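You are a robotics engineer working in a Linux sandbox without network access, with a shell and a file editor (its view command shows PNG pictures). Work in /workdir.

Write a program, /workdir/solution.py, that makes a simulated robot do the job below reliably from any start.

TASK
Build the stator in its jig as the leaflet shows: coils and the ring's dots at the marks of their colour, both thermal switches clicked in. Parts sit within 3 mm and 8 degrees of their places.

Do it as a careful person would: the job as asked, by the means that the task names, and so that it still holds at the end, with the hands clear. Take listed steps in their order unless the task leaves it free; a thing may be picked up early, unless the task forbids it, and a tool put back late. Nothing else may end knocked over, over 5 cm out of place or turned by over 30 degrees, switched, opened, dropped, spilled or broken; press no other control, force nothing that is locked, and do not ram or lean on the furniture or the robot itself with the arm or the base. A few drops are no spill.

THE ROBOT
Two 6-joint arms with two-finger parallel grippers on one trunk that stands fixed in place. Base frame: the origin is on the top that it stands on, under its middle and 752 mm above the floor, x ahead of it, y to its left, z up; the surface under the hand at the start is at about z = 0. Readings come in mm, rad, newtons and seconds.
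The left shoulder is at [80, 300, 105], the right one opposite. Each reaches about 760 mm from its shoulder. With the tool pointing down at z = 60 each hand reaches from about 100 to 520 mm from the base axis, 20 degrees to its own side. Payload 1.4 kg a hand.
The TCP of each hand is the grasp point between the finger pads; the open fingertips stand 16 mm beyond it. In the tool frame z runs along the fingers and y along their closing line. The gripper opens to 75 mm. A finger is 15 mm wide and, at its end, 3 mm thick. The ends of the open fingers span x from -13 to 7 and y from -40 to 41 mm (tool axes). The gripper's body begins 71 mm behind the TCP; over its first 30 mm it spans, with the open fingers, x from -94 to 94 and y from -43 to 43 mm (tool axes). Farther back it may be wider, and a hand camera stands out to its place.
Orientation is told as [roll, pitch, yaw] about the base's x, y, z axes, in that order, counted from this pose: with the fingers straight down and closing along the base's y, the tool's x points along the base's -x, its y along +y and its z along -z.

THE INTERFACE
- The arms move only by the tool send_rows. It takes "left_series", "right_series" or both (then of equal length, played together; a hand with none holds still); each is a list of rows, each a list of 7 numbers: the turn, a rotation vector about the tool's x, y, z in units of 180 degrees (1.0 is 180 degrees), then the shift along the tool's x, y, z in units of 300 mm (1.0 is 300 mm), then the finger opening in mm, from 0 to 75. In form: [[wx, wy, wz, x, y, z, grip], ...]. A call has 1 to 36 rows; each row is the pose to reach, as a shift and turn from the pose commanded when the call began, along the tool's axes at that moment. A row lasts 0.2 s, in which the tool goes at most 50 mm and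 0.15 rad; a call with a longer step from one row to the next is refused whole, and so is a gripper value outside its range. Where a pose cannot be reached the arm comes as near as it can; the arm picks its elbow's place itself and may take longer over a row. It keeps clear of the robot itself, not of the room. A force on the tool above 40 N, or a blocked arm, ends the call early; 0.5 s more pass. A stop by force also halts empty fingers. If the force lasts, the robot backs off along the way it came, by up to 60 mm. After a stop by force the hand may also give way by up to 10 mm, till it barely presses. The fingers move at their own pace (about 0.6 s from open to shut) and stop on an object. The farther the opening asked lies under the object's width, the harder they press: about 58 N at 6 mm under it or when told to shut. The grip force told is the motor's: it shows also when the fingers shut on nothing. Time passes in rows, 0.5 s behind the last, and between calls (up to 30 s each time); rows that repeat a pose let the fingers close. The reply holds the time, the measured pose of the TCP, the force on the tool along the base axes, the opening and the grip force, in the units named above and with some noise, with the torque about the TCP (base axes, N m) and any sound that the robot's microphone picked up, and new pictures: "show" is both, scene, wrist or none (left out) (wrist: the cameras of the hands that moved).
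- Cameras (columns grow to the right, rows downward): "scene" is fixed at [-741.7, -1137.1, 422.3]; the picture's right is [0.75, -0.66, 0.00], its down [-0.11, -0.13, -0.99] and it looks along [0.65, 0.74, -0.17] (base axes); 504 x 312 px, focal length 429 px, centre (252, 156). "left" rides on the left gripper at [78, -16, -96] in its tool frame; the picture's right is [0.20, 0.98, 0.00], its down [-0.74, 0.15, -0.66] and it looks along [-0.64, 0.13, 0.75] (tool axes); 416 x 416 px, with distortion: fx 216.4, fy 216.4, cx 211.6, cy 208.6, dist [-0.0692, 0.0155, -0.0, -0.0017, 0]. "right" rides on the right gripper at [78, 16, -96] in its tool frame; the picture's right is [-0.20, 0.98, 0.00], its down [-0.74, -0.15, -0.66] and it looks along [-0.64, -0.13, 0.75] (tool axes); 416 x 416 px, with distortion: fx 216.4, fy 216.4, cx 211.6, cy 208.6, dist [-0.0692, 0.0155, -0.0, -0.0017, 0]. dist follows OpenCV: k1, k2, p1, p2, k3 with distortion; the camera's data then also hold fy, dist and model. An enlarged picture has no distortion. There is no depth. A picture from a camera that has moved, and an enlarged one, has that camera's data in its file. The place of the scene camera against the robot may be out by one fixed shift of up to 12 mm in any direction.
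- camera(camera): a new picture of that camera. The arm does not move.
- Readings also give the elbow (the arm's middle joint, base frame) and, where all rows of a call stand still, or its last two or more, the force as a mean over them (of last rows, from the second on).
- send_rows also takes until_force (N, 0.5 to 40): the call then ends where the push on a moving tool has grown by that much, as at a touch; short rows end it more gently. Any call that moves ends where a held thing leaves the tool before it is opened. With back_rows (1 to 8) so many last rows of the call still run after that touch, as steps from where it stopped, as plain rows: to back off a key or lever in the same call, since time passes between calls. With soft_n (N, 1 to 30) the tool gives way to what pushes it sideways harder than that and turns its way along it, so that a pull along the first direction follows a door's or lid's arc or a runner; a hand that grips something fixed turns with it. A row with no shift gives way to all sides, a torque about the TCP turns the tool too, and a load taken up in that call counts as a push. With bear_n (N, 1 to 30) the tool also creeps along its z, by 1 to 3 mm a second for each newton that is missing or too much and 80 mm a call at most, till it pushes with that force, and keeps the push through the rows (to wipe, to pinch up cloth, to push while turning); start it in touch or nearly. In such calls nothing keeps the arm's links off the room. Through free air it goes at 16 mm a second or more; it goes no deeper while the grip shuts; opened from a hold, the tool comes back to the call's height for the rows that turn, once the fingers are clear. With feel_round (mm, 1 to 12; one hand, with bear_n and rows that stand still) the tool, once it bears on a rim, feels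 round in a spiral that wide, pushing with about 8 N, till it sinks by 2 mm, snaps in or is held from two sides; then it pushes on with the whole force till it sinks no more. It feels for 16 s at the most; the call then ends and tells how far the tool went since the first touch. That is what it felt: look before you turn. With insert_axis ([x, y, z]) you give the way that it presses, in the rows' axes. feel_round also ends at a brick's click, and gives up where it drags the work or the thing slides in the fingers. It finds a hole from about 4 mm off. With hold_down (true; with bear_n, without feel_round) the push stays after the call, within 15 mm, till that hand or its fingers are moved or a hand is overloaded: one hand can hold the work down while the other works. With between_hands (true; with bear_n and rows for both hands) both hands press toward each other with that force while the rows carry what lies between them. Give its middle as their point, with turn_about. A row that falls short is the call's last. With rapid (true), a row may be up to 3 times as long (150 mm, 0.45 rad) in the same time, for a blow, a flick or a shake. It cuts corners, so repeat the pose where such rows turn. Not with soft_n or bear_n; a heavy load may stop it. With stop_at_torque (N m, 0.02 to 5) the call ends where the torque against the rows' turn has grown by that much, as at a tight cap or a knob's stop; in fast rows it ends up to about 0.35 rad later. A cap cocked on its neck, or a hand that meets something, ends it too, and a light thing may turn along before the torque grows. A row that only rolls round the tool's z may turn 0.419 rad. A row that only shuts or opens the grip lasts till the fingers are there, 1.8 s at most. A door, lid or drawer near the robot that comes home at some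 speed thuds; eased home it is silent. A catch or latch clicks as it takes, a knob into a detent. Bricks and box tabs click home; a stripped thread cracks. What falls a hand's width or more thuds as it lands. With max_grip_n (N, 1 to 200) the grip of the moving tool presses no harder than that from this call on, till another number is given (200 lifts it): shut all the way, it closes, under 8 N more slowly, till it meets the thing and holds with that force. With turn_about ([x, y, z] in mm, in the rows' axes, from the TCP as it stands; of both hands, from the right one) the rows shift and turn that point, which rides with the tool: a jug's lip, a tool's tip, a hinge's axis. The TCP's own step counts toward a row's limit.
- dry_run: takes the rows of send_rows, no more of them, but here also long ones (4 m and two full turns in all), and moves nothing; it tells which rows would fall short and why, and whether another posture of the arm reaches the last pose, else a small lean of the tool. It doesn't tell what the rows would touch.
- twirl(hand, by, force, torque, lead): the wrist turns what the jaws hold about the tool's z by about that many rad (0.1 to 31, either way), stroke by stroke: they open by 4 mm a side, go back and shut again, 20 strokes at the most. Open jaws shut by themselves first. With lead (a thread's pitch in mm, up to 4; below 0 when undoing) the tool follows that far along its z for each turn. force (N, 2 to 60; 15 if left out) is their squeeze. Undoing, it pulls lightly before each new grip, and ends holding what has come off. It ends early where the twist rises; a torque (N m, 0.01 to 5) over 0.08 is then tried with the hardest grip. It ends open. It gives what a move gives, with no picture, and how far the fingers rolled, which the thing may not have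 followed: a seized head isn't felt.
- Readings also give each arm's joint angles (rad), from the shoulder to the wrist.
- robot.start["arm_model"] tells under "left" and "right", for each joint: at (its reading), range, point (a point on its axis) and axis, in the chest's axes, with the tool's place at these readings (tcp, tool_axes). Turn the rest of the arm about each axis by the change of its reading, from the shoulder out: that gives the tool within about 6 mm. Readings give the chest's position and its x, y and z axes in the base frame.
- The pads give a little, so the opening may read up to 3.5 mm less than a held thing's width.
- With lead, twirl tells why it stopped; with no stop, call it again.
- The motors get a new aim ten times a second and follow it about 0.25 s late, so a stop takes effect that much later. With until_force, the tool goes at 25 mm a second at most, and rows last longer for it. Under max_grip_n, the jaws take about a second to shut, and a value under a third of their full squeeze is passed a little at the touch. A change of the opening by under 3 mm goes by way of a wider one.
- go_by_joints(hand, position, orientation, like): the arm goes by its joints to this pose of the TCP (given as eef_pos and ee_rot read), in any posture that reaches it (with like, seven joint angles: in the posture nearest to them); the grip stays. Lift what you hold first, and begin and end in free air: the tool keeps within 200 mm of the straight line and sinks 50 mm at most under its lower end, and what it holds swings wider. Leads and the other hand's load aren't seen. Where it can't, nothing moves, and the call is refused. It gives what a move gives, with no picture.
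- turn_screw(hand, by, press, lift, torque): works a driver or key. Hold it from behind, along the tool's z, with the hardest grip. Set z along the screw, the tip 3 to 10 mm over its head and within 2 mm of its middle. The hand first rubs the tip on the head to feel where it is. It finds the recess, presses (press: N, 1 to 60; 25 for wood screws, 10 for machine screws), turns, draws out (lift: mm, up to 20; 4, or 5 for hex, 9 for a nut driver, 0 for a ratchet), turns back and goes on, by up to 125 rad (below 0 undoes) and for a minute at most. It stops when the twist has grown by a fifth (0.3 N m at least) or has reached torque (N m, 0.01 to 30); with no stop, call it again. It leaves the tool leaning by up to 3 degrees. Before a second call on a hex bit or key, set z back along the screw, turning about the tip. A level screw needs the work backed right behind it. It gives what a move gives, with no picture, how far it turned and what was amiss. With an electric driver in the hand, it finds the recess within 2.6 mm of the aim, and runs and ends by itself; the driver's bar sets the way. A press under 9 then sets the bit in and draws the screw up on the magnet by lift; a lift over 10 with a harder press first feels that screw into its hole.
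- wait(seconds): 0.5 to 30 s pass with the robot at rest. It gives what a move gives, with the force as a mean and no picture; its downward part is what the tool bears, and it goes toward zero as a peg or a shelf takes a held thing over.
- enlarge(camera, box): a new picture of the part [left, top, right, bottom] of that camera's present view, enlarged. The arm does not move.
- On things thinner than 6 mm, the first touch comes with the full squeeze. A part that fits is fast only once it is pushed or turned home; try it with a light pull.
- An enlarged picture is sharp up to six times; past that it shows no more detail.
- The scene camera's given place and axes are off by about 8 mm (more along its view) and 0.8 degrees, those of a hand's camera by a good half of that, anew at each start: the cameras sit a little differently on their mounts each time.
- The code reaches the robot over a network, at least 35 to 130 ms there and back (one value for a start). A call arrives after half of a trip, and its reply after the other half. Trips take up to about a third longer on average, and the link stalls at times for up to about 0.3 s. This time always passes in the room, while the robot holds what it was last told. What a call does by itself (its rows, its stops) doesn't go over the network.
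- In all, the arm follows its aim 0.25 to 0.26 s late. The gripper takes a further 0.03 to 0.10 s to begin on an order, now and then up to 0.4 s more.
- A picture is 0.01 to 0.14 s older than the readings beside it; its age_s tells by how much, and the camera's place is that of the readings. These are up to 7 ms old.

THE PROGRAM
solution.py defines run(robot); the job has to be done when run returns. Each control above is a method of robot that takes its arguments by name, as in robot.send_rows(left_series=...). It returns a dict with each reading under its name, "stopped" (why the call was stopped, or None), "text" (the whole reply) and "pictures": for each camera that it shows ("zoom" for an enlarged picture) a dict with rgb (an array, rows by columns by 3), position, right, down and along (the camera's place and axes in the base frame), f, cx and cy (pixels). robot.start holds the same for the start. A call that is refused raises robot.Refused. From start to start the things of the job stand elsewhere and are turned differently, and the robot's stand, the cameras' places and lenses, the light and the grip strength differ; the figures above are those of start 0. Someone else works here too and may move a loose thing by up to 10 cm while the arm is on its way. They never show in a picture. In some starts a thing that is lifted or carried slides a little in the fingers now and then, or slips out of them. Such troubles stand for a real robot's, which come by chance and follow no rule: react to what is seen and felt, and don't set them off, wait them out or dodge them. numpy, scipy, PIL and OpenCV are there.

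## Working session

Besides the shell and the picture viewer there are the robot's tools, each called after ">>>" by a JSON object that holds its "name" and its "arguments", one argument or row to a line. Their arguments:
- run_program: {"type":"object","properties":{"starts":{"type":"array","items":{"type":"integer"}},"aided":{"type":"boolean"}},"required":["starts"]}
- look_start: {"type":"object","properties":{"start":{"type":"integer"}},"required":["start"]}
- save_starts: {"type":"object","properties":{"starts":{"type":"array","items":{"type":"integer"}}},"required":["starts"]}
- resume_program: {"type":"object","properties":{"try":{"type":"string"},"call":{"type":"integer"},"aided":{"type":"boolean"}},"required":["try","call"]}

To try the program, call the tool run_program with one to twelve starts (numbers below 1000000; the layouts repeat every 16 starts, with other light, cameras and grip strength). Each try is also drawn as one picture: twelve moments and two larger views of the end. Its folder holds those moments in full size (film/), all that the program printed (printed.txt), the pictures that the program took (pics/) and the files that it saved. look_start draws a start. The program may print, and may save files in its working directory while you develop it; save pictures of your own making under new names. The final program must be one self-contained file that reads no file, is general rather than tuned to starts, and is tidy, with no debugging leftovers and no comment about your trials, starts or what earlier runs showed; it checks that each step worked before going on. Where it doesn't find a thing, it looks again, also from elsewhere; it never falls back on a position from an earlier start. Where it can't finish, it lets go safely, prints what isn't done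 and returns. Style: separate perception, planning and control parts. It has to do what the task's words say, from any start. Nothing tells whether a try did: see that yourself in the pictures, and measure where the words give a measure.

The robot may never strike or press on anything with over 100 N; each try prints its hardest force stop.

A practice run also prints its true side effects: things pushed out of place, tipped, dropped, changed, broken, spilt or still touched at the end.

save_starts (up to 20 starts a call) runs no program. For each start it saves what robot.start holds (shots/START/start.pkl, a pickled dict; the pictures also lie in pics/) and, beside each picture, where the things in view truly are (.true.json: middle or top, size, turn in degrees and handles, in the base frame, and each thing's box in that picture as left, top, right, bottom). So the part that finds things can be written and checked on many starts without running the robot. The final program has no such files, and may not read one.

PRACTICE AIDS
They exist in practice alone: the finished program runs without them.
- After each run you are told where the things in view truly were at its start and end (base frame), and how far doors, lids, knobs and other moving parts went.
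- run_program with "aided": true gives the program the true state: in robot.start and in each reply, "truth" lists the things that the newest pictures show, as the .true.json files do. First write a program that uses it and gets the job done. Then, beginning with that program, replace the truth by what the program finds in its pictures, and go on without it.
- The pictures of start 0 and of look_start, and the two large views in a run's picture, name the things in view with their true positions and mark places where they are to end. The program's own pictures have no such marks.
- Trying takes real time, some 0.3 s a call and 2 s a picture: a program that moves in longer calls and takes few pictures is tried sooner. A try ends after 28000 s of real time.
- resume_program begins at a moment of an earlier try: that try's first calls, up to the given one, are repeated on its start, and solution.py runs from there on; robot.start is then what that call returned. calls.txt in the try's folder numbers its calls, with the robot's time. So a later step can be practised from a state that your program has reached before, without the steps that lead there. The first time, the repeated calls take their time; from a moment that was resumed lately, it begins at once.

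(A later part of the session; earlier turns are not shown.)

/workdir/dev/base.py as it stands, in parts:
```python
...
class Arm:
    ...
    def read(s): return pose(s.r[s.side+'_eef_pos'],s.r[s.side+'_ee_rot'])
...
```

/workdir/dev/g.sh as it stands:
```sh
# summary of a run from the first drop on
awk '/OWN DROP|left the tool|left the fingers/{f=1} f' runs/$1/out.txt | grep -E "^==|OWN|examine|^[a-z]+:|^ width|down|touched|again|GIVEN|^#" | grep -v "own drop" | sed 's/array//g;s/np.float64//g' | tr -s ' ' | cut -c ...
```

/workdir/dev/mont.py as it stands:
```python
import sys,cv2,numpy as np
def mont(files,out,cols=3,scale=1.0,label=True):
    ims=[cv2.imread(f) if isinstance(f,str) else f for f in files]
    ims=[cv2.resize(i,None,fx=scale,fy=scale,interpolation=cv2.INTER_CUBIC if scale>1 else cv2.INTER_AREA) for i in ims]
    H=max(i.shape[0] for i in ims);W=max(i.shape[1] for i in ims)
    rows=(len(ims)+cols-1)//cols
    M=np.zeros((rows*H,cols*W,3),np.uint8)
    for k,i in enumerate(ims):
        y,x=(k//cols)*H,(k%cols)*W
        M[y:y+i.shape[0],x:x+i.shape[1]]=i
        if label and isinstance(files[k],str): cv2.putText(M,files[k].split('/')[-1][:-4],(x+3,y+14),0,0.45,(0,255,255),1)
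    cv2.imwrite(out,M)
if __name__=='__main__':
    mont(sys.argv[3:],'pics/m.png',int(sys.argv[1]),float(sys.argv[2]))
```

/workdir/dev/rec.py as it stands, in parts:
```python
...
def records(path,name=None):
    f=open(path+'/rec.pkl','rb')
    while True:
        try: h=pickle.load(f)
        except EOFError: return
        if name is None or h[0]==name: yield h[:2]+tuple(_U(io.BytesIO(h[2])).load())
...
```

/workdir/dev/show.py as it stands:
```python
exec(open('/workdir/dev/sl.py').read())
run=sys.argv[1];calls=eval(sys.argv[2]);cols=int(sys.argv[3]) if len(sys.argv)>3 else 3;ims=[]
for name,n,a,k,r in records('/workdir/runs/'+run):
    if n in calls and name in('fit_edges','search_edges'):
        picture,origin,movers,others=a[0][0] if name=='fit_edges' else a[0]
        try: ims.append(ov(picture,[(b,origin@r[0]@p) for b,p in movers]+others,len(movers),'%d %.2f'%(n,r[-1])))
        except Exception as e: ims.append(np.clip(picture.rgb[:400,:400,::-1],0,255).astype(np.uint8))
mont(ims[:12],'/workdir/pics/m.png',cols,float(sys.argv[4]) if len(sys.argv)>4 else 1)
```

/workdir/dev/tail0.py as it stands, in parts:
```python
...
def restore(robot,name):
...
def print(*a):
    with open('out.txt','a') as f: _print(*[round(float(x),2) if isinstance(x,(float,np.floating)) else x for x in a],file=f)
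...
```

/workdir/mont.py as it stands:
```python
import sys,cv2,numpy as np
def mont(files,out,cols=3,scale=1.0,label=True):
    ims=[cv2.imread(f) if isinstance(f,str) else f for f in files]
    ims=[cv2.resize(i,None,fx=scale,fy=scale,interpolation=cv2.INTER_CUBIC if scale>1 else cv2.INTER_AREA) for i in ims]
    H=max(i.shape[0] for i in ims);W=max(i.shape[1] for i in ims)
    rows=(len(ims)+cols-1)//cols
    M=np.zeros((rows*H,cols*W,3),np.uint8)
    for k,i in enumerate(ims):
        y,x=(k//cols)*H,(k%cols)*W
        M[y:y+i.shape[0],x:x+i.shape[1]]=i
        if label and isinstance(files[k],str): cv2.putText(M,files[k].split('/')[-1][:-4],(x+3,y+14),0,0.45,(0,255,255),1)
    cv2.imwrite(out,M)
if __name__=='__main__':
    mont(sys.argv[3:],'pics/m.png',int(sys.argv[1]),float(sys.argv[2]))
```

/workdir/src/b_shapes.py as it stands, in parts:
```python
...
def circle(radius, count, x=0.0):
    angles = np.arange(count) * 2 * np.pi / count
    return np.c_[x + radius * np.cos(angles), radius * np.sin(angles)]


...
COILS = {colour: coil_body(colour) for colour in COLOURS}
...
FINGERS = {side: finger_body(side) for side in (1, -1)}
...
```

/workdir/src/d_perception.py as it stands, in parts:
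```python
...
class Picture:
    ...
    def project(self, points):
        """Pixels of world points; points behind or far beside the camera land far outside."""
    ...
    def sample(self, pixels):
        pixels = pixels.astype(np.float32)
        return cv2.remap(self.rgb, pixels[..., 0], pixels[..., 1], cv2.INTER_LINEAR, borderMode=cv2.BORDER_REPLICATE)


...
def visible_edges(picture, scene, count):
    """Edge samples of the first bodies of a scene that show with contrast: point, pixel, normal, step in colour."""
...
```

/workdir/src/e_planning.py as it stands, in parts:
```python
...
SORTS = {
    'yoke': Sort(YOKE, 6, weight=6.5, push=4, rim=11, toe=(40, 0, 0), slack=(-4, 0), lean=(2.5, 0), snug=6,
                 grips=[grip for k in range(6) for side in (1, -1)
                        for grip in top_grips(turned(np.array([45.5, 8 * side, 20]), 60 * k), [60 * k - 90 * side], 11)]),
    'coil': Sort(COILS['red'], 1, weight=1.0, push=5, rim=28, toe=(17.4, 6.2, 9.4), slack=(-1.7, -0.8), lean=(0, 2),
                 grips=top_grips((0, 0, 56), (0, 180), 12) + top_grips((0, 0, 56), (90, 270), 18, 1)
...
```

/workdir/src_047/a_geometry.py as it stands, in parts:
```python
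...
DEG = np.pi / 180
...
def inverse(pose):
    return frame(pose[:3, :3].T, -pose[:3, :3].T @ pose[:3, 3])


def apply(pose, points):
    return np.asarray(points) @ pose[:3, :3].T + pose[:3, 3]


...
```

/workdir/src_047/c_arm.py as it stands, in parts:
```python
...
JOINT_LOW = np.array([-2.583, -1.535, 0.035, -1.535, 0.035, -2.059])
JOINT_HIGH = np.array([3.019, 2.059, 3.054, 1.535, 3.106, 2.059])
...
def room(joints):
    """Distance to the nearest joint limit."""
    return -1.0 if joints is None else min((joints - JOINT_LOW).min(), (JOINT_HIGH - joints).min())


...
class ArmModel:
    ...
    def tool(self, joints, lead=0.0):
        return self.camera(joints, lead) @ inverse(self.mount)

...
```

```bash
cd /workdir && grep -n "^==\|^[a-z]*:" runs/048_start211/out.txt | sed 's/array//g;s/np.float64//g' | cut -c1-140; python3 dev/show.py 048_start211 "[464,465,466,467,468,469,470,471,472,473,474,475,476,477,478,479,480,481,482,483,484,485,486]" 4 0.9
```

```text
16:== yoke left 0.48 True 0 [402.52 162.58  13.75] [ 0.  0. -1.] 11 102
21:yoke: it has left the fingers
25:== yoke left 0.49 True 0 [404.89 163.09  14.32] [-0.  0. -1.] 11 119
48:== TEST red 2 46
49:== red left 0.98 True 0 [440.96 272.29  31.01] [-0. -0. -1.] 12 143
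82:== TEST red 1 27.7
98:== red right 15.16 False 0 [ 300.   -160.     13.19] [ 0. -0. -1.] 27.7 196
101:red: it is not where it was
104:== red right 8.69 False 0 [ 309.71 -149.26   17.22] [-0.4   0.04 -0.92] 12 208
118:red: the place is taken
123:== red right 9.4 False 0 [180.     0.    13.19] [-0.5   0.   -0.87] 12 235
141:== red right 0.71 True 0 [ 300.  -160.    31.5] [ 0.  0. -1.] 12 261
184:== TEST yellow 1 36.4
195:yellow: stopped in row 12 (right hand): the held thing left the tool; the commanded pose is now the measured one
197:== yellow left 1.72 True 0 [270.06 305.21  31.55] [-0. -0. -1.] 18 314
391:yellow: it does not go in
393:yellow: stopped in row 4 (left hand): the held thing left the tool; the commanded pose is now the measured one
395:== yellow right 13.2 False 0 [329.79  -8.83  55.24] [-0.26 -0.   -0.97] 12 445
409:== yellow right 8.57 True 0 [180.     0.    13.19] [ 0.5  -0.   -0.87] 12 467
412:yellow: it is not where it was
414:== yellow right 8.61 True 0 [181.72  -1.16  15.08] [ 0.5  -0.   -0.87] 12 477
426:yellow: no grip
427:== yellow left 9.03 False 0 [181.22  -1.88  14.79] [-0.57  0.   -0.82] 12 493
430:yellow: it is not where it was
432:== yellow left 9.78 False 0 [178.98  -7.68  14.66] [-0.5  -0.48 -0.72] 18 504
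445:== yellow right 1.12 True 0 [180.   80.   31.5] [ 0.  0. -1.] 12 525
483:== TEST yellow 3 27.7
484:== yellow left 12.71 False 0 [349.64 136.68  11.79] [-0.  0. -1.] 12 556
496:== yellow right 8.74 False 0 [180.     0.    13.19] [-0.57  0.   -0.82] 12 576
508:== yellow right 0.8 True 0 [ 300.  -160.    31.5] [ 0.  0. -1.] 12 596
554:== TEST blue 4 36.4
555:== blue left 2.24 True 0 [343.64 298.72  31.68] [-0.17 -0.   -0.98] 12 633
590:== TEST blue 3 46
591:== blue left 10.99 False 0 [147.49 277.35  31.32] [ 0.64 -0.   -0.77] 18 664
603:== blue left 0.93 True 0 [200.  120.   31.5] [ 0.  0. -1.] 12 683
```

View /workdir/pics/m.png

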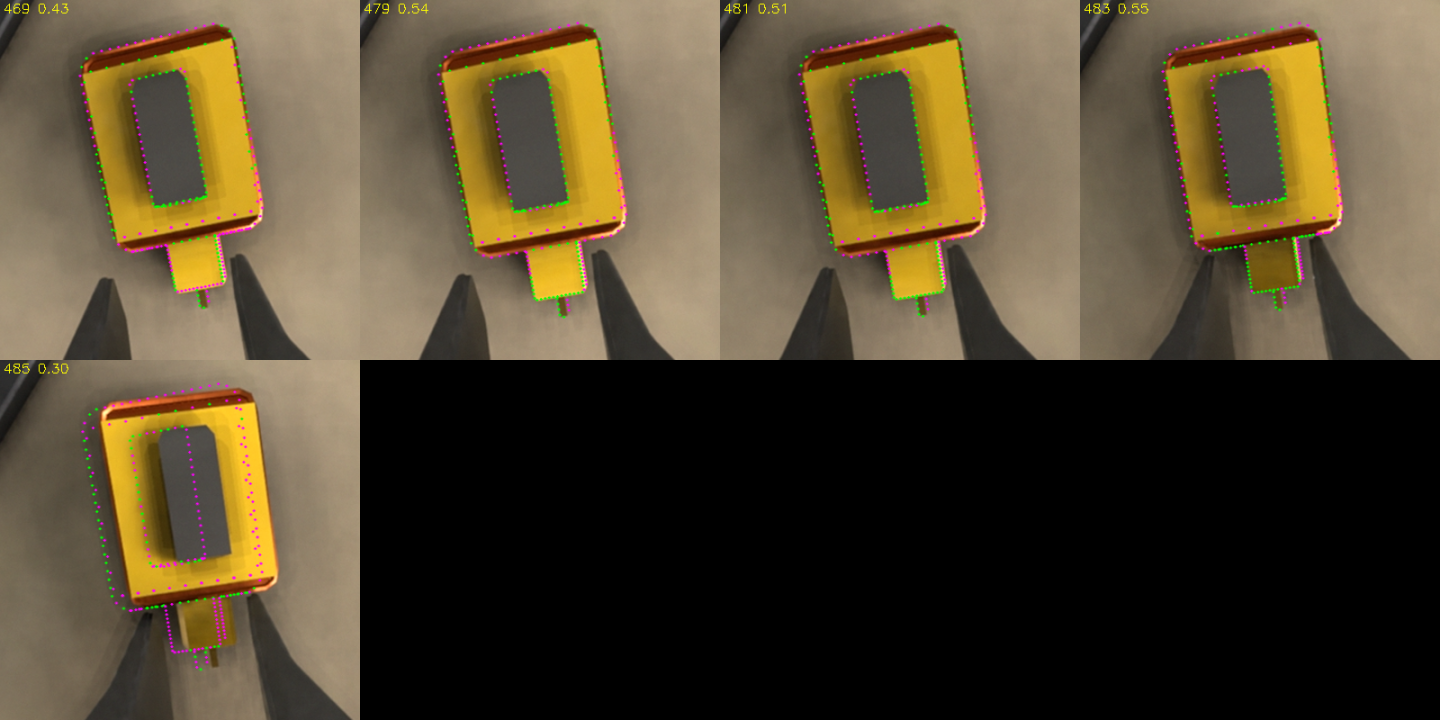

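```bash
cd /workdir && cat > dev/t35.py <<'EOF'
exec(open('/workdir/dev/sl.py').read())
ims=[]
for run,calls in (('048_start211',(469,479,483)),('048_start201',range(360,375))):
  for name,n,a,k,r in records('/workdir/runs/'+run):
    if n in calls and name in('fit_edges','search_edges'):
        picture,origin,movers,others=a[0][0] if name=='fit_edges' else a[0]
        body,pose=movers[0][0],origin@r[0]@movers[0][1]
        if body not in COILS.values(): continue
        print(n,r[-1],'eye in part',apply(inverse(pose),picture.eye),pose[:3,3],pose[2,:3])
        # rectified onto the plate's plane
        ys,zs=np.meshgrid(np.arange(-28,28,0.125),np.arange(-8,70,0.125))
        pts=apply(pose,np.stack([np.full(ys.shape,11.2),ys,zs],-1))
        im=np.clip(picture.sample(picture.project(pts))[...,::-1]*1.2,0,255).astype(np.uint8).copy()
        P=visible_edges(picture,[(body,pose)]+others,1)[0]
        e=apply(inverse(pose),picture.eye);L=apply(inverse(pose),P);Q=e+(L-e)*((11.2-e[0])/(L[:,0]-e[0]))[:,None]
        for q in Q: cv2.circle(im,(int((q[1]+28)*8),int((q[2]+8)*8)),1,(0,255,0),-1)
        ims.append(im)
mont(ims[:4],'/workdir/pics/m.png',4,1)
s=SORTS['coil']
for g in s.grips:
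    if g.is_sideways and g.width in(12,18): 
        if g.tool[0,2]<-0.1 or g.width==18 and g.tool[1,2]<-0.1: print(g.width,g.tool[:3,2],'tip z',apply(inverse(np.eye(4))@g.tool,FINGERS[1].corners)[:,2].min().round(1))
EOF
python3 dev/t35.py
```

```text
469 0.4329073482428116 eye in part [169.86 -13.45  46.84] [205.24 -23.52   9.37] [1. 0. 0.]
479 0.540274207369323 eye in part [170.39 -13.4   45.89] [204.9  -23.48  10.76] [1. 0. 0.]
483 0.5545308740978349 eye in part [137.82 -14.04  46.23] [203.99 -23.64  10.54] [1. 0. 0.]
365 0.5162085976039464 eye in part [150.36 -17.87  98.24] [237.62  49.41   8.9 ] [ 1.  0. -0.]
367 0.4954193093727977 eye in part [138.34 -17.8   97.86] [238.38  49.98   8.95] [ 1.  0. -0.]
12 [-0.71  0.   -0.71] tip z 47.3
12 [-0.77  0.   -0.64] tip z 45.8
12 [-0.82  0.   -0.57] tip z 38.0
12 [-0.87  0.   -0.5 ] tip z 30.3
12 [-0.71  0.   -0.71] tip z 47.2
12 [-0.77  0.   -0.64] tip z 47.2
12 [-0.82  0.   -0.57] tip z 47.3
12 [-0.87  0.   -0.5 ] tip z 47.5
12 [-0.91  0.   -0.42] tip z 47.8
12 [-0.94  0.   -0.34] tip z 48.0
12 [-0.98  0.   -0.17] tip z 48.8
12 [-1.  0. -0.] tip z 49.6
12 [-0.97  0.    0.26] tip z 33.8
18 [-0.   -0.71 -0.71] tip z 47.3
18 [-0.   -0.77 -0.64] tip z 45.8
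18 [-0.   -0.82 -0.57] tip z 38.0
18 [-0.   -0.87 -0.5 ] tip z 30.3
18 [-0.   -0.91 -0.42] tip z 22.8
18 [-0.   -0.94 -0.34] tip z 15.5
18 [-0. -1. -0.] tip z -10.0
18 [-0.   -0.97  0.26] tip z -24.1
18 [-0.   -0.71 -0.71] tip z 47.2
18 [-0.   -0.77 -0.64] tip z 47.2
18 [-0.   -0.82 -0.57] tip z 47.3
18 [-0.   -0.87 -0.5 ] tip z 47.5
18 [-0.   -0.91 -0.42] tip z 47.8
18 [-0.   -0.94 -0.34] tip z 48.0
18 [-0.   -0.98 -0.17] tip z 48.8
18 [-0. -1. -0.] tip z 49.6
18 [-0.   -0.97  0.26] tip z 33.8
18 [-0.   -0.87  0.5 ] tip z 19.2
```

View /workdir/pics/m.png

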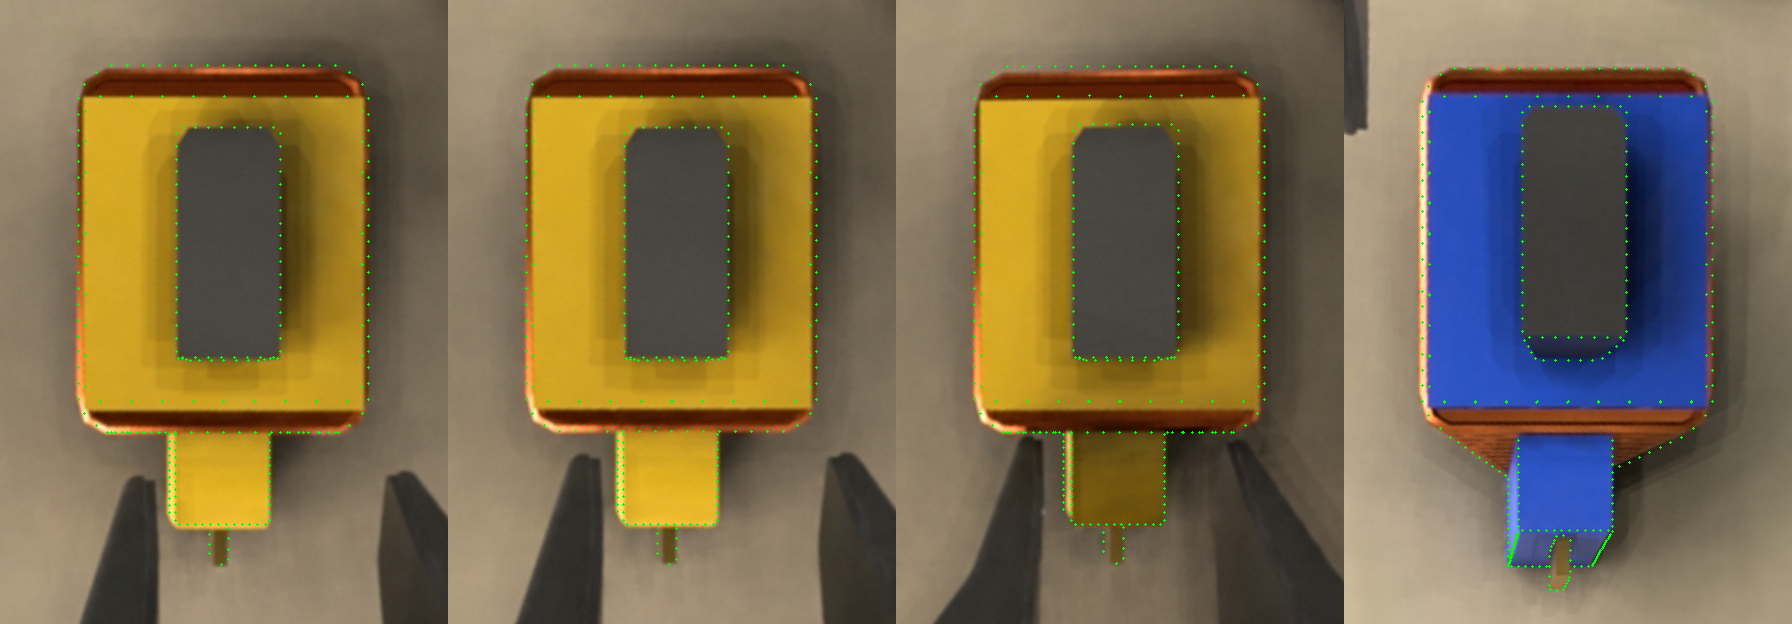

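```bash
cd /workdir && sed 's/array//g;s/np.float64//g' runs/048_start200/out.txt | tr -s ' ' | cut -c1-130 | grep -v "world\|guide\|slips\| fit " | awk '/^== red.* 178$/{f=1} f' | uniq | head -80; grep -h "at grip" runs/04[3-8]*/out.txt | python3 -c "
import sys,numpy as np,re
a=np.array([[float(x) for x in re.findall(r'-?\d+\.\d*',l)] for l in sys.stdin]);n=np.linalg.norm(a[:,:3],axis=1)
print(len(a),np.percentile(n,[50,90,97,99,100]));np.set_printoptions(suppress=True);print(a[n>4.5])"
```

```text
== red left 1.73 True 0 [440.63 265.63 31.69] [-0.17 0. -0.98] 12 178
 inspect 0.82 [ 2.37 -4.03 -0. -0.02 -0.06 1.5 ]
 inspect 0.85 [-0.09 -0.81 -0.05 0.02 -0.05 -0.07]
 inspect 0.83 [ 0.26 1.78 -0.35 0.01 -0.02 -0. ]
 at grip [ 1.34 -1.12 2.48 0.32 0.17 0.07]
 inspect 0.84 [-0.06 -0.92 0.17 0.01 -0. 0.03]
 at grip [ 1.57 -1.11 0.44 0.26 0.26 -0.14]
 hold [ 1.34 -0.19 0.22 0.59 0.21 -0.17] width 11.4
 offset True [ 1.72 0.78 72.88] [ 2.54 -3.99 -0.31] [1.8, -1.3, -0.2]
 hold [ 1.4 -0.02 0.11 0.87 0.16 -0.25] width 11.4
 offset True [-2.13 -0.06 25.82] [-0.91 -0.94 0.05] [1.7, -1.1, -1.1]
 offset False [ 4.41 4.29 28.26] [-1.05 -0.99 0.41] [-4.6, 6.8, 2.4]
 offset True [ 3.48 4.61 28.04] [-1.01 -0.96 0.61] [-4.6, 6.8, 2.4]
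 offset False [ 7.31 5.47 29.15] [-1.15 -1.9 1.11] [-2.9, 2.5, 5.2]
 offset False [ 3.96 0.32 28.61] [-1.63 -1.21 0.54] [0.2, 2.0, 0.8]
 offset False [ 6.45 2.53 28.94] [-1.51 -1.61 0.64] [2.0, -4.2, 5.9]
 offset False [ 6.35 3.04 28.77] [-1.4 -1.83 0.59] [2.5, -4.2, 5.8]
 offset False [ 4.31 1.55 28.27] [-1.83 -1.44 0.84] [-4.0, 4.8, 1.1]
 offset False [ 2.31 -1.48 27.37] [-2.17 -1.14 0.75] [-1.3, 2.7, 1.0]
 offset False [ 4.44 -1.47 13.2 ] [-3.07 -0.12 0.7 ] [-0.6, 1.6, -3.5]
 offset False [ 4.97 -1.02 9.79] [ 0.07 -1.47 0.11] [-1.1, 2.5, 3.1]
 hold [ 1.4 -0.02 0.11 0.87 0.16 -0.25] width 11.4
 offset False [ 4.97 -1.02 9.79] [ 0.07 -1.47 0.11] [-1.1, 2.5, 3.1]
 offset True [ 5.07 -0.53 11. ] [ 0.18 -1.3 0.15] [-1.1, 2.5, 3.1]
 offset False [ 5.22 -1.76 11.48] [ 0.12 -1.43 0.16] [0.0, -0.3, 3.4]
 offset False [ 4.32 -2.34 11.48] [ 0.12 -1.32 0.13] [-0.7, -0.6, 1.8]
 offset False [ 3.81 -2.6 11.18] [-0.1 -1.16 -0. ] [-2.8, 1.2, 0.8]
 offset False [ 3.81 -2.59 11.36] [-0.1 -1.04 0.12] [0.2, -3.5, 3.9]
 offset False [ 3.14 -2.42 10.75] [-0.15 -0.86 0.24] [-1.5, 0.7, 1.4]
 offset False [ 2.88 -2.47 10.55] [-0.09 -0.92 0.25] [-2.2, -0.3, 2.3]
 offset False [ 2.9 -2.5 10.56] [-0.1 -0.93 0.11] [1.2, -5.1, 5.1]
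 offset False [ 2.35 -2.64 10.24] [-0.15 -0.76 0.09] [-0.7, -0.4, 1.2]
 offset False [ 2.2 -2.86 9.85] [-0.09 -0.86 0.25] [-0.5, -2.6, 1.9]
 offset False [ 1.8 -3.01 9.42] [-0.26 -0.52 0.2 ] [-0.2, -3.6, 1.8]
 offset False [ 4.75 -1.66 8.23] [-0.01 -1.1 0.04] [1.7, -1.7, 7.9]
 hold [ 1.4 -0.02 0.11 0.87 0.16 -0.25] width 11.4
 offset False [ 4.75 -1.66 8.23] [-0.01 -1.1 0.04] [1.7, -1.7, 7.9]
 offset True [ 1.27 1.19 68.7 ] [ 2.47 -3.54 0.03] [0.5, -1.4, -0.6]
 hold [ 1.4 -0.02 0.11 0.87 0.16 -0.25] width 11.4
 offset True [-1.43 2.05 30.49] [2. 0.48 0.15] [-2.0, 4.3, -3.8]
 offset False [ 0.08 2.37 27.23] [ 2.04 -0.16 0.16] [1.8, -3.9, 5.8]
 offset True [-0.31 2.63 27.82] [ 2.26 -0. 0.13] [1.8, -3.9, 5.8]
 offset False [ 0.28 0.51 27.48] [ 1.94 -0.07 -0.12] [-1.5, 3.6, 0.0]
 offset False [ 0.96 0.49 27.87] [ 1.95 -0.06 0.03] [1.4, -2.2, 5.9]
 offset False [ 0.87 0.19 27.87] [ 1.72 -0.35 0.03] [1.5, -1.2, 4.7]
 offset False [ 0.93 -2.68 27.78] [ 1.16 -0.24 -0.18] [1.2, -0.4, 4.3]
 offset False [ 0.8 0.34 28.68] [ 0.28 -1.17 0.24] [0.8, -1.7, 5.4]
 hold [ 1.4 -0.02 0.11 0.87 0.16 -0.25] width 11.4
 offset True [ 0.86 -0.34 27.98] [ 0.31 -0.91 0.06] [0.8, -1.7, 5.4]
 offset False [ 0.74 -2.6 27.84] [ 0.17 -0.73 -0.19] [-2.8, 2.3, 0.5]
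 offset False [-0.09 -2.68 27.75] [ 0. -0.34 -0.24] [-2.2, 2.5, 0.9]
 offset False [-1.39 -3.32 27.8 ] [-0.11 -0.34 -0.27] [-3.4, 3.2, 0.0]
 offset False [-1.37 -2.87 27.83] [ 0.01 -0.11 -0.09] [-1.6, 0.1, 2.1]
 offset False [-2.1 -3.21 27.61] [ 0.06 0.01 -0.08] [-2.7, 2.5, 0.9]
 offset False [-2.09 -2.67 27.61] [ 0.12 -0.11 -0.07] [-3.7, 0.3, 0.9]
 offset False [-2.26 -2.47 27.72] [ 0. 0.11 -0.09] [-3.2, -0.6, 2.5]
 offset False [-2.67 -2.36 27.51] [ 0.12 0. -0.01] [-4.0, 1.7, 1.4]
 offset False [-2.71 -2.33 27.72] [ 0.06 0.06 -0.08] [-2.4, -1.6, 2.4]
 offset False [-3.29 -2.63 27.5 ] [ 0.17 -0. -0.06] [-2.6, -0.7, 1.7]
 offset False [ 3.98 1.15 27.87] [ 0.65 -1.49 0. ] [-1.7, 3.4, 1.1]
 hold [ 1.4 -0.02 0.11 0.87 0.16 -0.25] width 11.4
 offset False [ 3.98 1.15 27.87] [ 0.65 -1.49 0. ] [-1.7, 3.4, 1.1]
 offset True [ 8.37 7.28 73.35] [ 3.53 -5.09 0.24] [-1.5, 2.8, -3.0]
 hold [ 1.48 0.23 -0.81 0.29 5. -0.32] width 11.4
 offset True [-1.94 -0.93 28.99] [-2.2 0.84 -0.28] [-1.9, 2.3, -2.4]
 offset False [-1. -2.04 18.84] [-2.56 0.88 -0.18] [-0.9, 1.3, -2.4]
 offset False [ 0.2 -0.82 3.57] [-0.37 0.29 -0.03] [3.2, -4.0, 0.0]
 offset False [-0.75 -2.42 -1.17] [-0.67 0.57 0.02] [1.0, -0.6, 5.0]
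 seated 0.79 [-0.92 0.06 -0.62 -0.15 0.27 -0.23] [0.7 0.78]
# 262 done red 36 423
== TEST yellow 3 46
== yellow right 1.41 True 0 [183.48 124.89 30.57] [-0.17 -0. -0.98] 12 262
 inspect 0.8 [-2.31 -0.59 -0.17 0.03 -0.02 -0.34]
 inspect 0.79 [ 0.9 -0.45 -0.34 0. 0.01 -0.04]
 inspect 0.78 [ 1.6 -0.12 -0.1 -0. 0.01 -0.09]
 at grip [ 1.94 0.34 0.79 -0.18 0.09 0.14]
 hold [ 1.62 0.06 0.53 -0.66 0.03 0.09] width 11.4
 offset True [ 0.63 -0.09 68.96] [-0. 0.08 -0.29] [-1.0, -0.3, -2.2]
 hold [ 1.7 -0.11 0.47 -0.92 -0.01 0.14] width 11.4
 offset True [-0.96 0.24 32.77] [-1.48 0.04 -0.17] [0.4, 0.2, -2.3]
411 [ 1.51518976  4.07219842  9.02891149 15.68221685 18.79537443]
[[  5.69  17.58   3.44  -4.53   1.37  -1.51]
 [ -4.42  -0.34   1.72  -0.03  -0.95   0.33]
 [ -4.57  -0.53   1.45   0.03  -1.18   0.48]
 [ -4.71  -1.2    1.23   0.35  -1.46   0.62]
 [ -4.84  -1.15   1.12   0.36  -1.43   0.55]
 [  5.87   1.36   1.15  -0.08   0.64  -0.49]
 [  4.94   1.35   0.31  -0.01   0.68  -0.56]
 [  5.02   0.91   1.7   -0.37   0.03   0.4 ]
 [  4.34   0.49   1.58  -0.26   0.01   0.32]
 [  2.03   1.85   3.93  -0.02   0.05  -0.52]
 [-11.65  -7.67   9.44   2.14  -3.09   0.72]
 [-10.96  -7.81   9.02   2.49  -3.52   0.88]
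 [-10.47  -8.01   8.79   3.17  -4.36   1.01]
 [-10.54  -7.89   8.81   3.83  -5.21   1.39]
 [ -3.     3.83   1.19  -0.14  -0.24  -0.35]
 [  4.28   0.85  -1.11  -0.13   0.16   0.  ]
 [ -5.56  -0.57   1.59   0.23  -0.39   0.32]
 [ -5.3   -0.5    0.59   0.16  -0.21   0.44]
 [  5.89  -0.75   6.25   0.08   1.29   0.21]
 [  7.78  -1.1    4.19   0.45   1.84  -0.03]
 [  6.18  -0.66   5.43   0.38   2.06   0.17]
 [  6.04  -0.98   6.17   0.21   2.05   0.42]
 [  6.05   1.21   7.55  -1.03   0.84   0.02]
 [  5.55   1.68   6.99  -1.06   0.85   0.19]
 [  5.59   1.87   6.52  -1.07   0.91   0.26]
 [  5.16   2.34   6.81  -1.18   0.92   0.28]
 [  8.96   0.64  10.93  -0.63   1.34  -0.46]
 [  9.1    0.62  10.46  -0.73   1.23  -0.54]
 [  9.54   0.15  10.58  -0.48   1.95  -0.68]
 [  9.33   0.12  10.37  -0.68   2.34  -0.6 ]
 [  4.1    2.15  -0.08  -0.09   0.33  -0.24]
 [ -7.86   1.23   9.7   -0.85  -1.05   0.52]
 [ -6.73  -1.8    8.47  -0.6   -1.12   0.82]]
```

```bash
cd /workdir && sed 's/array//g;s/np.float64//g' runs/048_start200/out.txt | tr -s ' ' | cut -c1-130 | awk '/^== red.* 178$/{f=1} f' | head -36 | tail -26; sed -n 186,200p runs/048_start200/calls.txt | cut -c1-200; ls runs/048_start200/ | head -30; grep -n "at grip" runs/04[3-8]*/out.txt | grep -E "17\.58|11\.65|5\.89|6\.05|8\.96" | cut -c1-120
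```

```text
 world 1.0 [-0.84 -0.74 0.45 -0.09 0.02 0.18]
 guide 0.86 [ 0.07 -0.18 -0.26 0. -0. 0.02]
 offset True [ 1.72 0.78 72.88] [ 2.54 -3.99 -0.31] [1.8, -1.3, -0.2]
 slips 85.9 0.70 0.70 [0. 0. 0.] 
 fit 0.77 [ 0.07 0.17 -0.11 0.28 -0.05 -0.09]
 hold [ 1.4 -0.02 0.11 0.87 0.16 -0.25] width 11.4
 world 0.97 [-1.01 -0.67 0.51 -0.08 0.17 0.15]
 guide 0.77 [-0.03 0.13 -0.18 0. -0. 0.04]
 offset True [-2.13 -0.06 25.82] [-0.91 -0.94 0.05] [1.7, -1.1, -1.1]
 offset False [ 4.41 4.29 28.26] [-1.05 -0.99 0.41] [-4.6, 6.8, 2.4]
 world 0.94 [-0.65 0.61 0.34 -0.07 0.01 0.15]
 guide 0.86 [-1.22 -1. -0.26 0. -0. -0.23]
 offset True [ 3.48 4.61 28.04] [-1.01 -0.96 0.61] [-4.6, 6.8, 2.4]
 offset False [ 7.31 5.47 29.15] [-1.15 -1.9 1.11] [-2.9, 2.5, 5.2]
 offset False [ 3.96 0.32 28.61] [-1.63 -1.21 0.54] [0.2, 2.0, 0.8]
 offset False [ 6.45 2.53 28.94] [-1.51 -1.61 0.64] [2.0, -4.2, 5.9]
 offset False [ 6.35 3.04 28.77] [-1.4 -1.83 0.59] [2.5, -4.2, 5.8]
 offset False [ 4.31 1.55 28.27] [-1.83 -1.44 0.84] [-4.0, 4.8, 1.1]
 offset False [ 2.31 -1.48 27.37] [-2.17 -1.14 0.75] [-1.3, 2.7, 1.0]
 offset False [ 4.44 -1.47 13.2 ] [-3.07 -0.12 0.7 ] [-0.6, 1.6, -3.5]
 offset False [ 4.44 -1.47 13.2 ] [-3.07 -0.12 0.7 ] [-0.6, 1.6, -3.5]
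 offset False [ 4.97 -1.02 9.79] [ 0.07 -1.47 0.11] [-1.1, 2.5, 3.1]
 offset False [ 4.97 -1.02 9.79] [ 0.07 -1.47 0.11] [-1.1, 2.5, 3.1]
 slips 61.9 0.38 0.38 [0. 0. 0.] 
 fit 0.3 [ 0.25 0.44 0.05 -0.41 0.02 0.14]
 hold [ 1.4 -0.02 0.11 0.87 0.16 -0.25] width 11.4
186 324.9 s send_rows
187 325.0 s enlarge
188 326.8 s send_rows
189 329.0 s send_rows
190 329.0 s enlarge
191 337.1 s send_rows
192 337.2 s enlarge
193 337.3 s enlarge
194 345.0 s send_rows
195 345.1 s enlarge
196 346.9 s send_rows
197 347.0 s enlarge
198 348.6 s send_rows
199 350.2 s send_rows
200 351.8 s send_rows
arrivals.pkl
calls.txt
film
film.png
out.txt
pics
printed.txt
rec.pkl
solution.py
state148.pkl
state178.pkl
state262.pkl
state293.pkl
state350.pkl
state371.pkl
state421.pkl
state453.pkl
state497.pkl
state96.pkl
runs/043_start109/out.txt:569: at grip [ 5.69 17.58  3.44 -4.53  1.37 -1.51]
runs/048_start200/out.txt:297: at grip [-11.65  -7.67   9.44   2.14  -3.09   0.72]
runs/048_start201/out.txt:280: at grip [ 5.89 -0.75  6.25  0.08  1.29  0.21]
runs/048_start211/out.txt:108: at grip [ 6.05  1.21  7.55 -1.03  0.84  0.02]
runs/048_start211/out.txt:127: at grip [ 8.96  0.64 10.93 -0.63  1.34 -0.46]
```

```bash
cd /workdir && cat > dev/t36.py <<'EOF'
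exec(open('/workdir/dev/sl.py').read())
for name,n,a,k,r in records('/workdir/runs/048_start200'):
    if 178<=n<=262 and name in('fit_edges','search_edges'):
        p=(a[0][0] if name=='fit_edges' else a[0])[0]
        print(n,name,p.joints/DEG,'lead',p.lead/DEG,'room',round(room(p.joints)/DEG,2),p.tool[:3,3],p.tool[:3,2])
cell=restore(None,'/workdir/runs/048_start200/state262.pkl');print(cell.arms['left'].trim/DEG,cell.bench.jig[:3,3])
print(JOINT_LOW/DEG,JOINT_HIGH/DEG)
EOF
python3 dev/t36.py | uniq; for r in 200:297 201:280 211:108 211:127; do sed -n "$((${r#*:}-5)),$((${r#*:}+12))p" runs/048_start${r%:*}/out.txt | tr -s ' ' | cut -c1-120; echo; done
```

```text
178 search_edges [ 49.82  32.36  66.79  79.22  89.57 -40.77] lead [-0.06  0.25 -0.53  0.56 -0.    0.03] room 8.73 [319.14 -26.   102.93] [-0.01 -0.   -1.  ]
181 search_edges [  7.28  24.4   79.05  65.48  84.99 -40.46] lead [ 0.07  0.59 -0.34 -0.09 -0.6  -0.6 ] room 22.47 [438.74 268.58  99.28] [ 0.13 -0.13 -0.98]
183 fit_edges [  7.77  25.2   80.35  63.73  85.19 -38.54] lead [-0.19 -0.11  0.22 -0.23 -0.15 -0.13] room 24.22 [439.1  263.07  88.51] [ 0.12 -0.12 -0.99]
185 fit_edges [  7.65  25.54  84.96  58.31  85.25 -38.82] lead [ 0.06 -0.05  0.52 -0.18 -0.19  0.19] room 29.64 [441.33 265.63  66.1 ] [ 0.13 -0.12 -0.98]
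187 fit_edges [  7.55  25.56  85.31  57.81  85.25 -38.8 ] lead [-0.25 -0.11  0.97 -0.35 -0.41 -0.29] room 30.14 [441.59 264.64  64.44] [ 0.13 -0.12 -0.98]
190 fit_edges [  7.6   25.38  79.64  64.21  85.18 -38.76] lead [-0.   -0.54 -0.86  0.68 -0.11  0.  ] room 23.74 [440.56 265.22  90.34] [ 0.12 -0.12 -0.99]
192 fit_edges [ 57.55  47.5   30.01  84.94  85.45 -31.76] lead [ 0.01 -0.51  1.49 -0.25 -0.02  0.08] room 3.0 [318.5  -84.09 144.23] [ 0.06 -0.24 -0.97]
193 fit_edges [ 57.55  47.5   30.01  84.95  85.45 -31.76] lead [ 0.01 -0.51  1.49 -0.25 -0.02  0.08] room 3.0 [318.49 -84.09 144.22] [ 0.06 -0.24 -0.97]
195 fit_edges [ 56.93  48.36  39.19  79.12  84.25 -31.92] lead [-0.04 -0.5  -0.3   0.36 -0.27 -0.08] room 8.83 [320.49 -83.18  98.63] [ 0.   -0.2  -0.98]
197 fit_edges [ 56.93  53.89  28.5   84.49  84.28 -31.63] lead [-0.04  0.6   1.86  1.72 -0.42 -0.33] room 3.46 [324.83 -89.89 100.62] [ 0.   -0.19 -0.98]
207 fit_edges [ 57.94  47.67  44.39  73.85  85.24 -31.3 ] lead [-0.01  2.1   2.25  0.74  0.32 -0.06] room 14.1 [318.85 -90.83  81.94] [ 0.02 -0.2  -0.98]
208 fit_edges [ 57.94  47.71  44.33  73.88  85.22 -31.29] lead [-0.02  2.06  2.32  0.71  0.33 -0.06] room 14.07 [318.79 -90.97  81.95] [ 0.02 -0.2  -0.98]
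221 fit_edges [ 57.95  47.96  44.58  73.74  85.19 -31.43] lead [-0.06  1.69  2.59  0.46  0.24 -0.1 ] room 14.2 [318.23 -90.93  78.8 ] [ 0.02 -0.19 -0.98]
223 fit_edges [ 57.7   48.16  29.5   85.01  85.88 -31.69] lead [ 0.04 -0.59  1.43 -0.32 -0.21  0.01] room 2.94 [319.71 -84.95 141.32] [ 0.06 -0.24 -0.97]
224 fit_edges [ 57.7   48.18  29.47  85.03  85.88 -31.69] lead [ 0.04 -0.61  1.46 -0.34 -0.2   0.  ] room 2.92 [319.71 -84.94 141.31] [ 0.06 -0.24 -0.97]
226 fit_edges [ 58.34  49.52  35.86  80.9   87.75 -31.3 ] lead [-0.03 -1.03  1.45 -0.74 -0.23 -0.06] room 7.05 [320.35 -85.92 104.23] [ 0.06 -0.17 -0.98]
228 fit_edges [ 58.38  48.52  38.66  78.73  87.65 -31.29] lead [ 0.02  0.48  1.83  0.74 -0.19 -0.02] room 9.22 [320.85 -86.75 100.43] [ 0.06 -0.18 -0.98]
234 fit_edges [ 57.73  48.9   37.94  79.24  85.54 -31.62] lead [ 0.06  0.3   2.42 -1.63  0.16 -0.05] room 8.71 [320.24 -87.04 100.14] [ 0.02 -0.19 -0.98]
235 fit_edges [ 57.73  48.9   37.95  79.24  85.54 -31.62] lead [ 0.06  0.3   2.42 -1.63  0.16 -0.05] room 8.71 [320.24 -87.04 100.14] [ 0.02 -0.19 -0.98]
247 fit_edges [ 57.68  49.06  37.76  78.72  85.61 -31.6 ] lead [ 0.05  0.08  2.79 -1.3   0.07 -0.02] room 9.23 [322.26 -89.03  99.7 ] [ 0.03 -0.2  -0.98]
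249 fit_edges [ 57.62  49.04  27.12  84.61  85.93 -31.61] lead [ 0.01 -1.03  2.61  0.82 -0.19 -0.04] room 3.34 [324.3  -91.41 145.08] [ 0.08 -0.26 -0.96]
250 fit_edges [ 57.62  49.01  27.17  84.57  85.92 -31.61] lead [ 0.01 -1.    2.56  0.85 -0.19 -0.04] room 3.38 [324.29 -91.43 145.1 ] [ 0.08 -0.26 -0.96]
252 fit_edges [ 55.85  47.22  40.58  77.52  80.78 -33.18] lead [-0.02 -1.44  1.72 -1.12 -0.18  0.3 ] room 10.43 [321.83 -85.87 101.87] [-0.03 -0.25 -0.97]
261 fit_edges [ 56.51  44.82  44.42  74.67  82.19 -32.59] lead [-0.05  0.39  0.19 -0.03 -0.22  0.01] room 13.28 [320.04 -86.63 104.17] [ 0.   -0.25 -0.97]
262 search_edges [ 56.51  44.82  44.42  74.67  82.19 -32.59] lead [-0.05  0.39  0.19 -0.03 -0.22  0.01] room 13.28 [320.04 -86.63 104.17] [ 0.   -0.25 -0.97]
[-0.02  0.01 -0.06 -0.02 -0.   -0.02] [318.71 -57.27   8.  ]
[-147.99  -87.95    2.01  -87.95    2.01 -117.97] [172.98 117.97 174.98  87.95 177.96 117.97]
 down [-1. -0.18 1.51 0.07 0.35 -0.14]
== yellow right 6.98 True 0 [ 300. -200. 13.19] [ 0.5 -0. -0.87] 12 335
 inspect 0.58 [ 0.1 -1.76 0.2 -0.03 -0.01 -0.95]
 inspect 0.59 [-0.14 0.29 0.19 -0.04 -0. 0. ]
 inspect 0.36 [ 0.83 0.01 -0.27 -0.01 0. 0.28]
 at grip [-11.65 -7.67 9.44 2.14 -3.09 0.72]
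 inspect 0.39 [ 1. -0.68 -0.17 -0.01 -0. 0.24]
 at grip [-10.96 -7.81 9.02 2.49 -3.52 0.88]
 inspect 0.4 [ 1.06 -1.44 -0.36 -0.01 -0. 0.22]
 at grip [-10.47 -8.01 8.79 3.17 -4.36 1.01]
 inspect 0.41 [ 0.88 -0.98 -0.38 -0.03 -0. 0.28]
 at grip [-10.54 -7.89 8.81 3.83 -5.21 1.39]
TEXT 349 ['stopped in row 6 (right hand): the held thing left the tool; the commanded pose is now the measured one'] ['s
yellow: stopped in row 6 (right hand): the held thing left the tool; the commanded pose is now the measured one
 inspect 0.93 [ 0.22 0.58 -0. -0.08 0.02 0.05]
 examine yellow [ 312.48 -217.76 30. ] 0.53 (array([ 322.21, -196.88, 14.26]), array([0.53, 0.84, 0.06]), np.float64(7.4
== yellow right 9.63 False 0 [ 322.21 -196.88 14.26] [-0.5 -0.53 -0.68] 18 358
 inspect 0.6 [-0.87 0.17 -1.21 2.31 1.75 0.85]

 examine blue [233.29 78.23 30. ] 0.68 (array([237.96, 81.82, 13.5 ]), array([ 1., -0., 0.]), np.float64(-72.39135657360
== blue left 10.96 False 0 [237.96 81.82 13.5 ] [-0.71 -0. -0.71] 12 375
 inspect 0.69 [ 1.3 -0.05 -0.4 -0.02 0. 0.19]
 inspect 0.71 [-0.62 -0.5 0.7 -0.04 -0.03 -0.09]
 inspect 0.72 [ 0.3 -1.68 -0.4 0.1 -0.03 0.02]
 at grip [ 5.89 -0.75 6.25 0.08 1.29 0.21]
 inspect 0.57 [ 1.27 -2.24 -0.38 0.07 -0.06 -0.11]
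 at grip [ 7.78 -1.1 4.19 0.45 1.84 -0.03]
 inspect 0.72 [ 0.42 -2.34 -0.13 0.1 -0.08 -0.16]
 at grip [ 6.18 -0.66 5.43 0.38 2.06 0.17]
 inspect 0.76 [-0.6 -0.8 -1.76 0.06 0.06 -0.02]
 at grip [ 6.04 -0.98 6.17 0.21 2.05 0.42]
 slips 83.8 0.75 0.75 [0. 0. 0.] 
 fit 0.76 [-0.43 0.09 0.04 0. 0.06 -0.11]
 hold [ 5.61 0.07 6.2 0. 2.1 -0.11] width 11.1
 slips 81.8 0.77 0.77 [0. 0. 0.] 
 fit 0.67 [-0.39 0.05 0.26 0.09 0.05 -0.12]
 hold [ 5.23 0.1 6.46 0.1 2.16 -0.23] width 11.1

 examine red [ 306.76 -170.25 30. ] 0.51 (array([ 309.71, -149.26, 17.22]), array([0.98, 0.04, 0.2 ]), np.float64(90.400
== red right 8.69 False 0 [ 309.71 -149.26 17.22] [-0.4 0.04 -0.92] 12 208
 inspect 0.61 [ 0.09 1.28 -1.56 1.02 -2.28 1.09]
 inspect 0.61 [-0.03 0.53 0.09 0.11 -0.01 -0. ]
 inspect 0.55 [ 0.38 0.36 0.8 0.03 -0.17 0.27]
 at grip [ 6.05 1.21 7.55 -1.03 0.84 0.02]
 inspect 0.5 [ 0.14 -0.21 -0.19 0.03 -0.08 0.43]
 at grip [ 5.55 1.68 6.99 -1.06 0.85 0.19]
 inspect 0.46 [ 0.62 -0.54 -0.48 -0.01 -0.05 0.65]
 at grip [ 5.59 1.87 6.52 -1.07 0.91 0.26]
 inspect 0.42 [ 1.05 -0.03 -0.78 -0.05 0. 0.65]
 at grip [ 5.16 2.34 6.81 -1.18 0.92 0.28]
 slips 74.8 0.14 0.14 [0. 0. 0.] 
 fit 0.15 [ 0.19 -0.1 0.13 0.01 0. 0. ]
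 hold [5.16 0. 6.81 0. 0.92 0. ] width 11.4
red: the place is taken
 slips 80.4 0.16 0.16 [0. 0. 0.] 
 fit 0.15 [ 0.16 -0. 0.08 0.02 0. 0.02]

 down [-7.31 6.55 3.98 0.18 1.76 -1.26]
== red right 9.4 False 0 [180. 0. 13.19] [-0.5 0. -0.87] 12 235
 inspect 0.56 [-8.46 -3.14 -0.84 0.06 0. -0.46]
 inspect 0.54 [ 0.83 0.61 -0.5 0.07 0.02 0.02]
 inspect 0.58 [-0.41 -0.16 0.04 0.08 -0.03 0.1 ]
 at grip [ 8.96 0.64 10.93 -0.63 1.34 -0.46]
 inspect 0.57 [-0.08 -0.11 -0.17 0.08 -0.02 0.14]
 at grip [ 9.1 0.62 10.46 -0.73 1.23 -0.54]
 inspect 0.57 [ 0.73 -0.25 -0.51 0.12 -0.04 0.03]
 at grip [ 9.54 0.15 10.58 -0.48 1.95 -0.68]
 inspect 0.6 [-0.05 0.15 -0.06 0.07 -0.06 0.02]
 at grip [ 9.33 0.12 10.37 -0.68 2.34 -0.6 ]
 slips 99.4 0.71 0.71 [0. 0. 0.] 
 fit 0.58 [-0.18 -0.32 0.16 0.01 -0.01 0.41]
 hold [ 9.15 -0.26 10.54 0.01 2.34 0.41] width 11.0
 slips 99.0 0.72 0.72 [0. 0. 0.] 
 fit 0.75 [-0.11 0.07 0.15 -0.01 -0.01 0.19]
 hold [ 9.03 -0.16 10.69 -0.01 2.33 0.6 ] width 11.0
```

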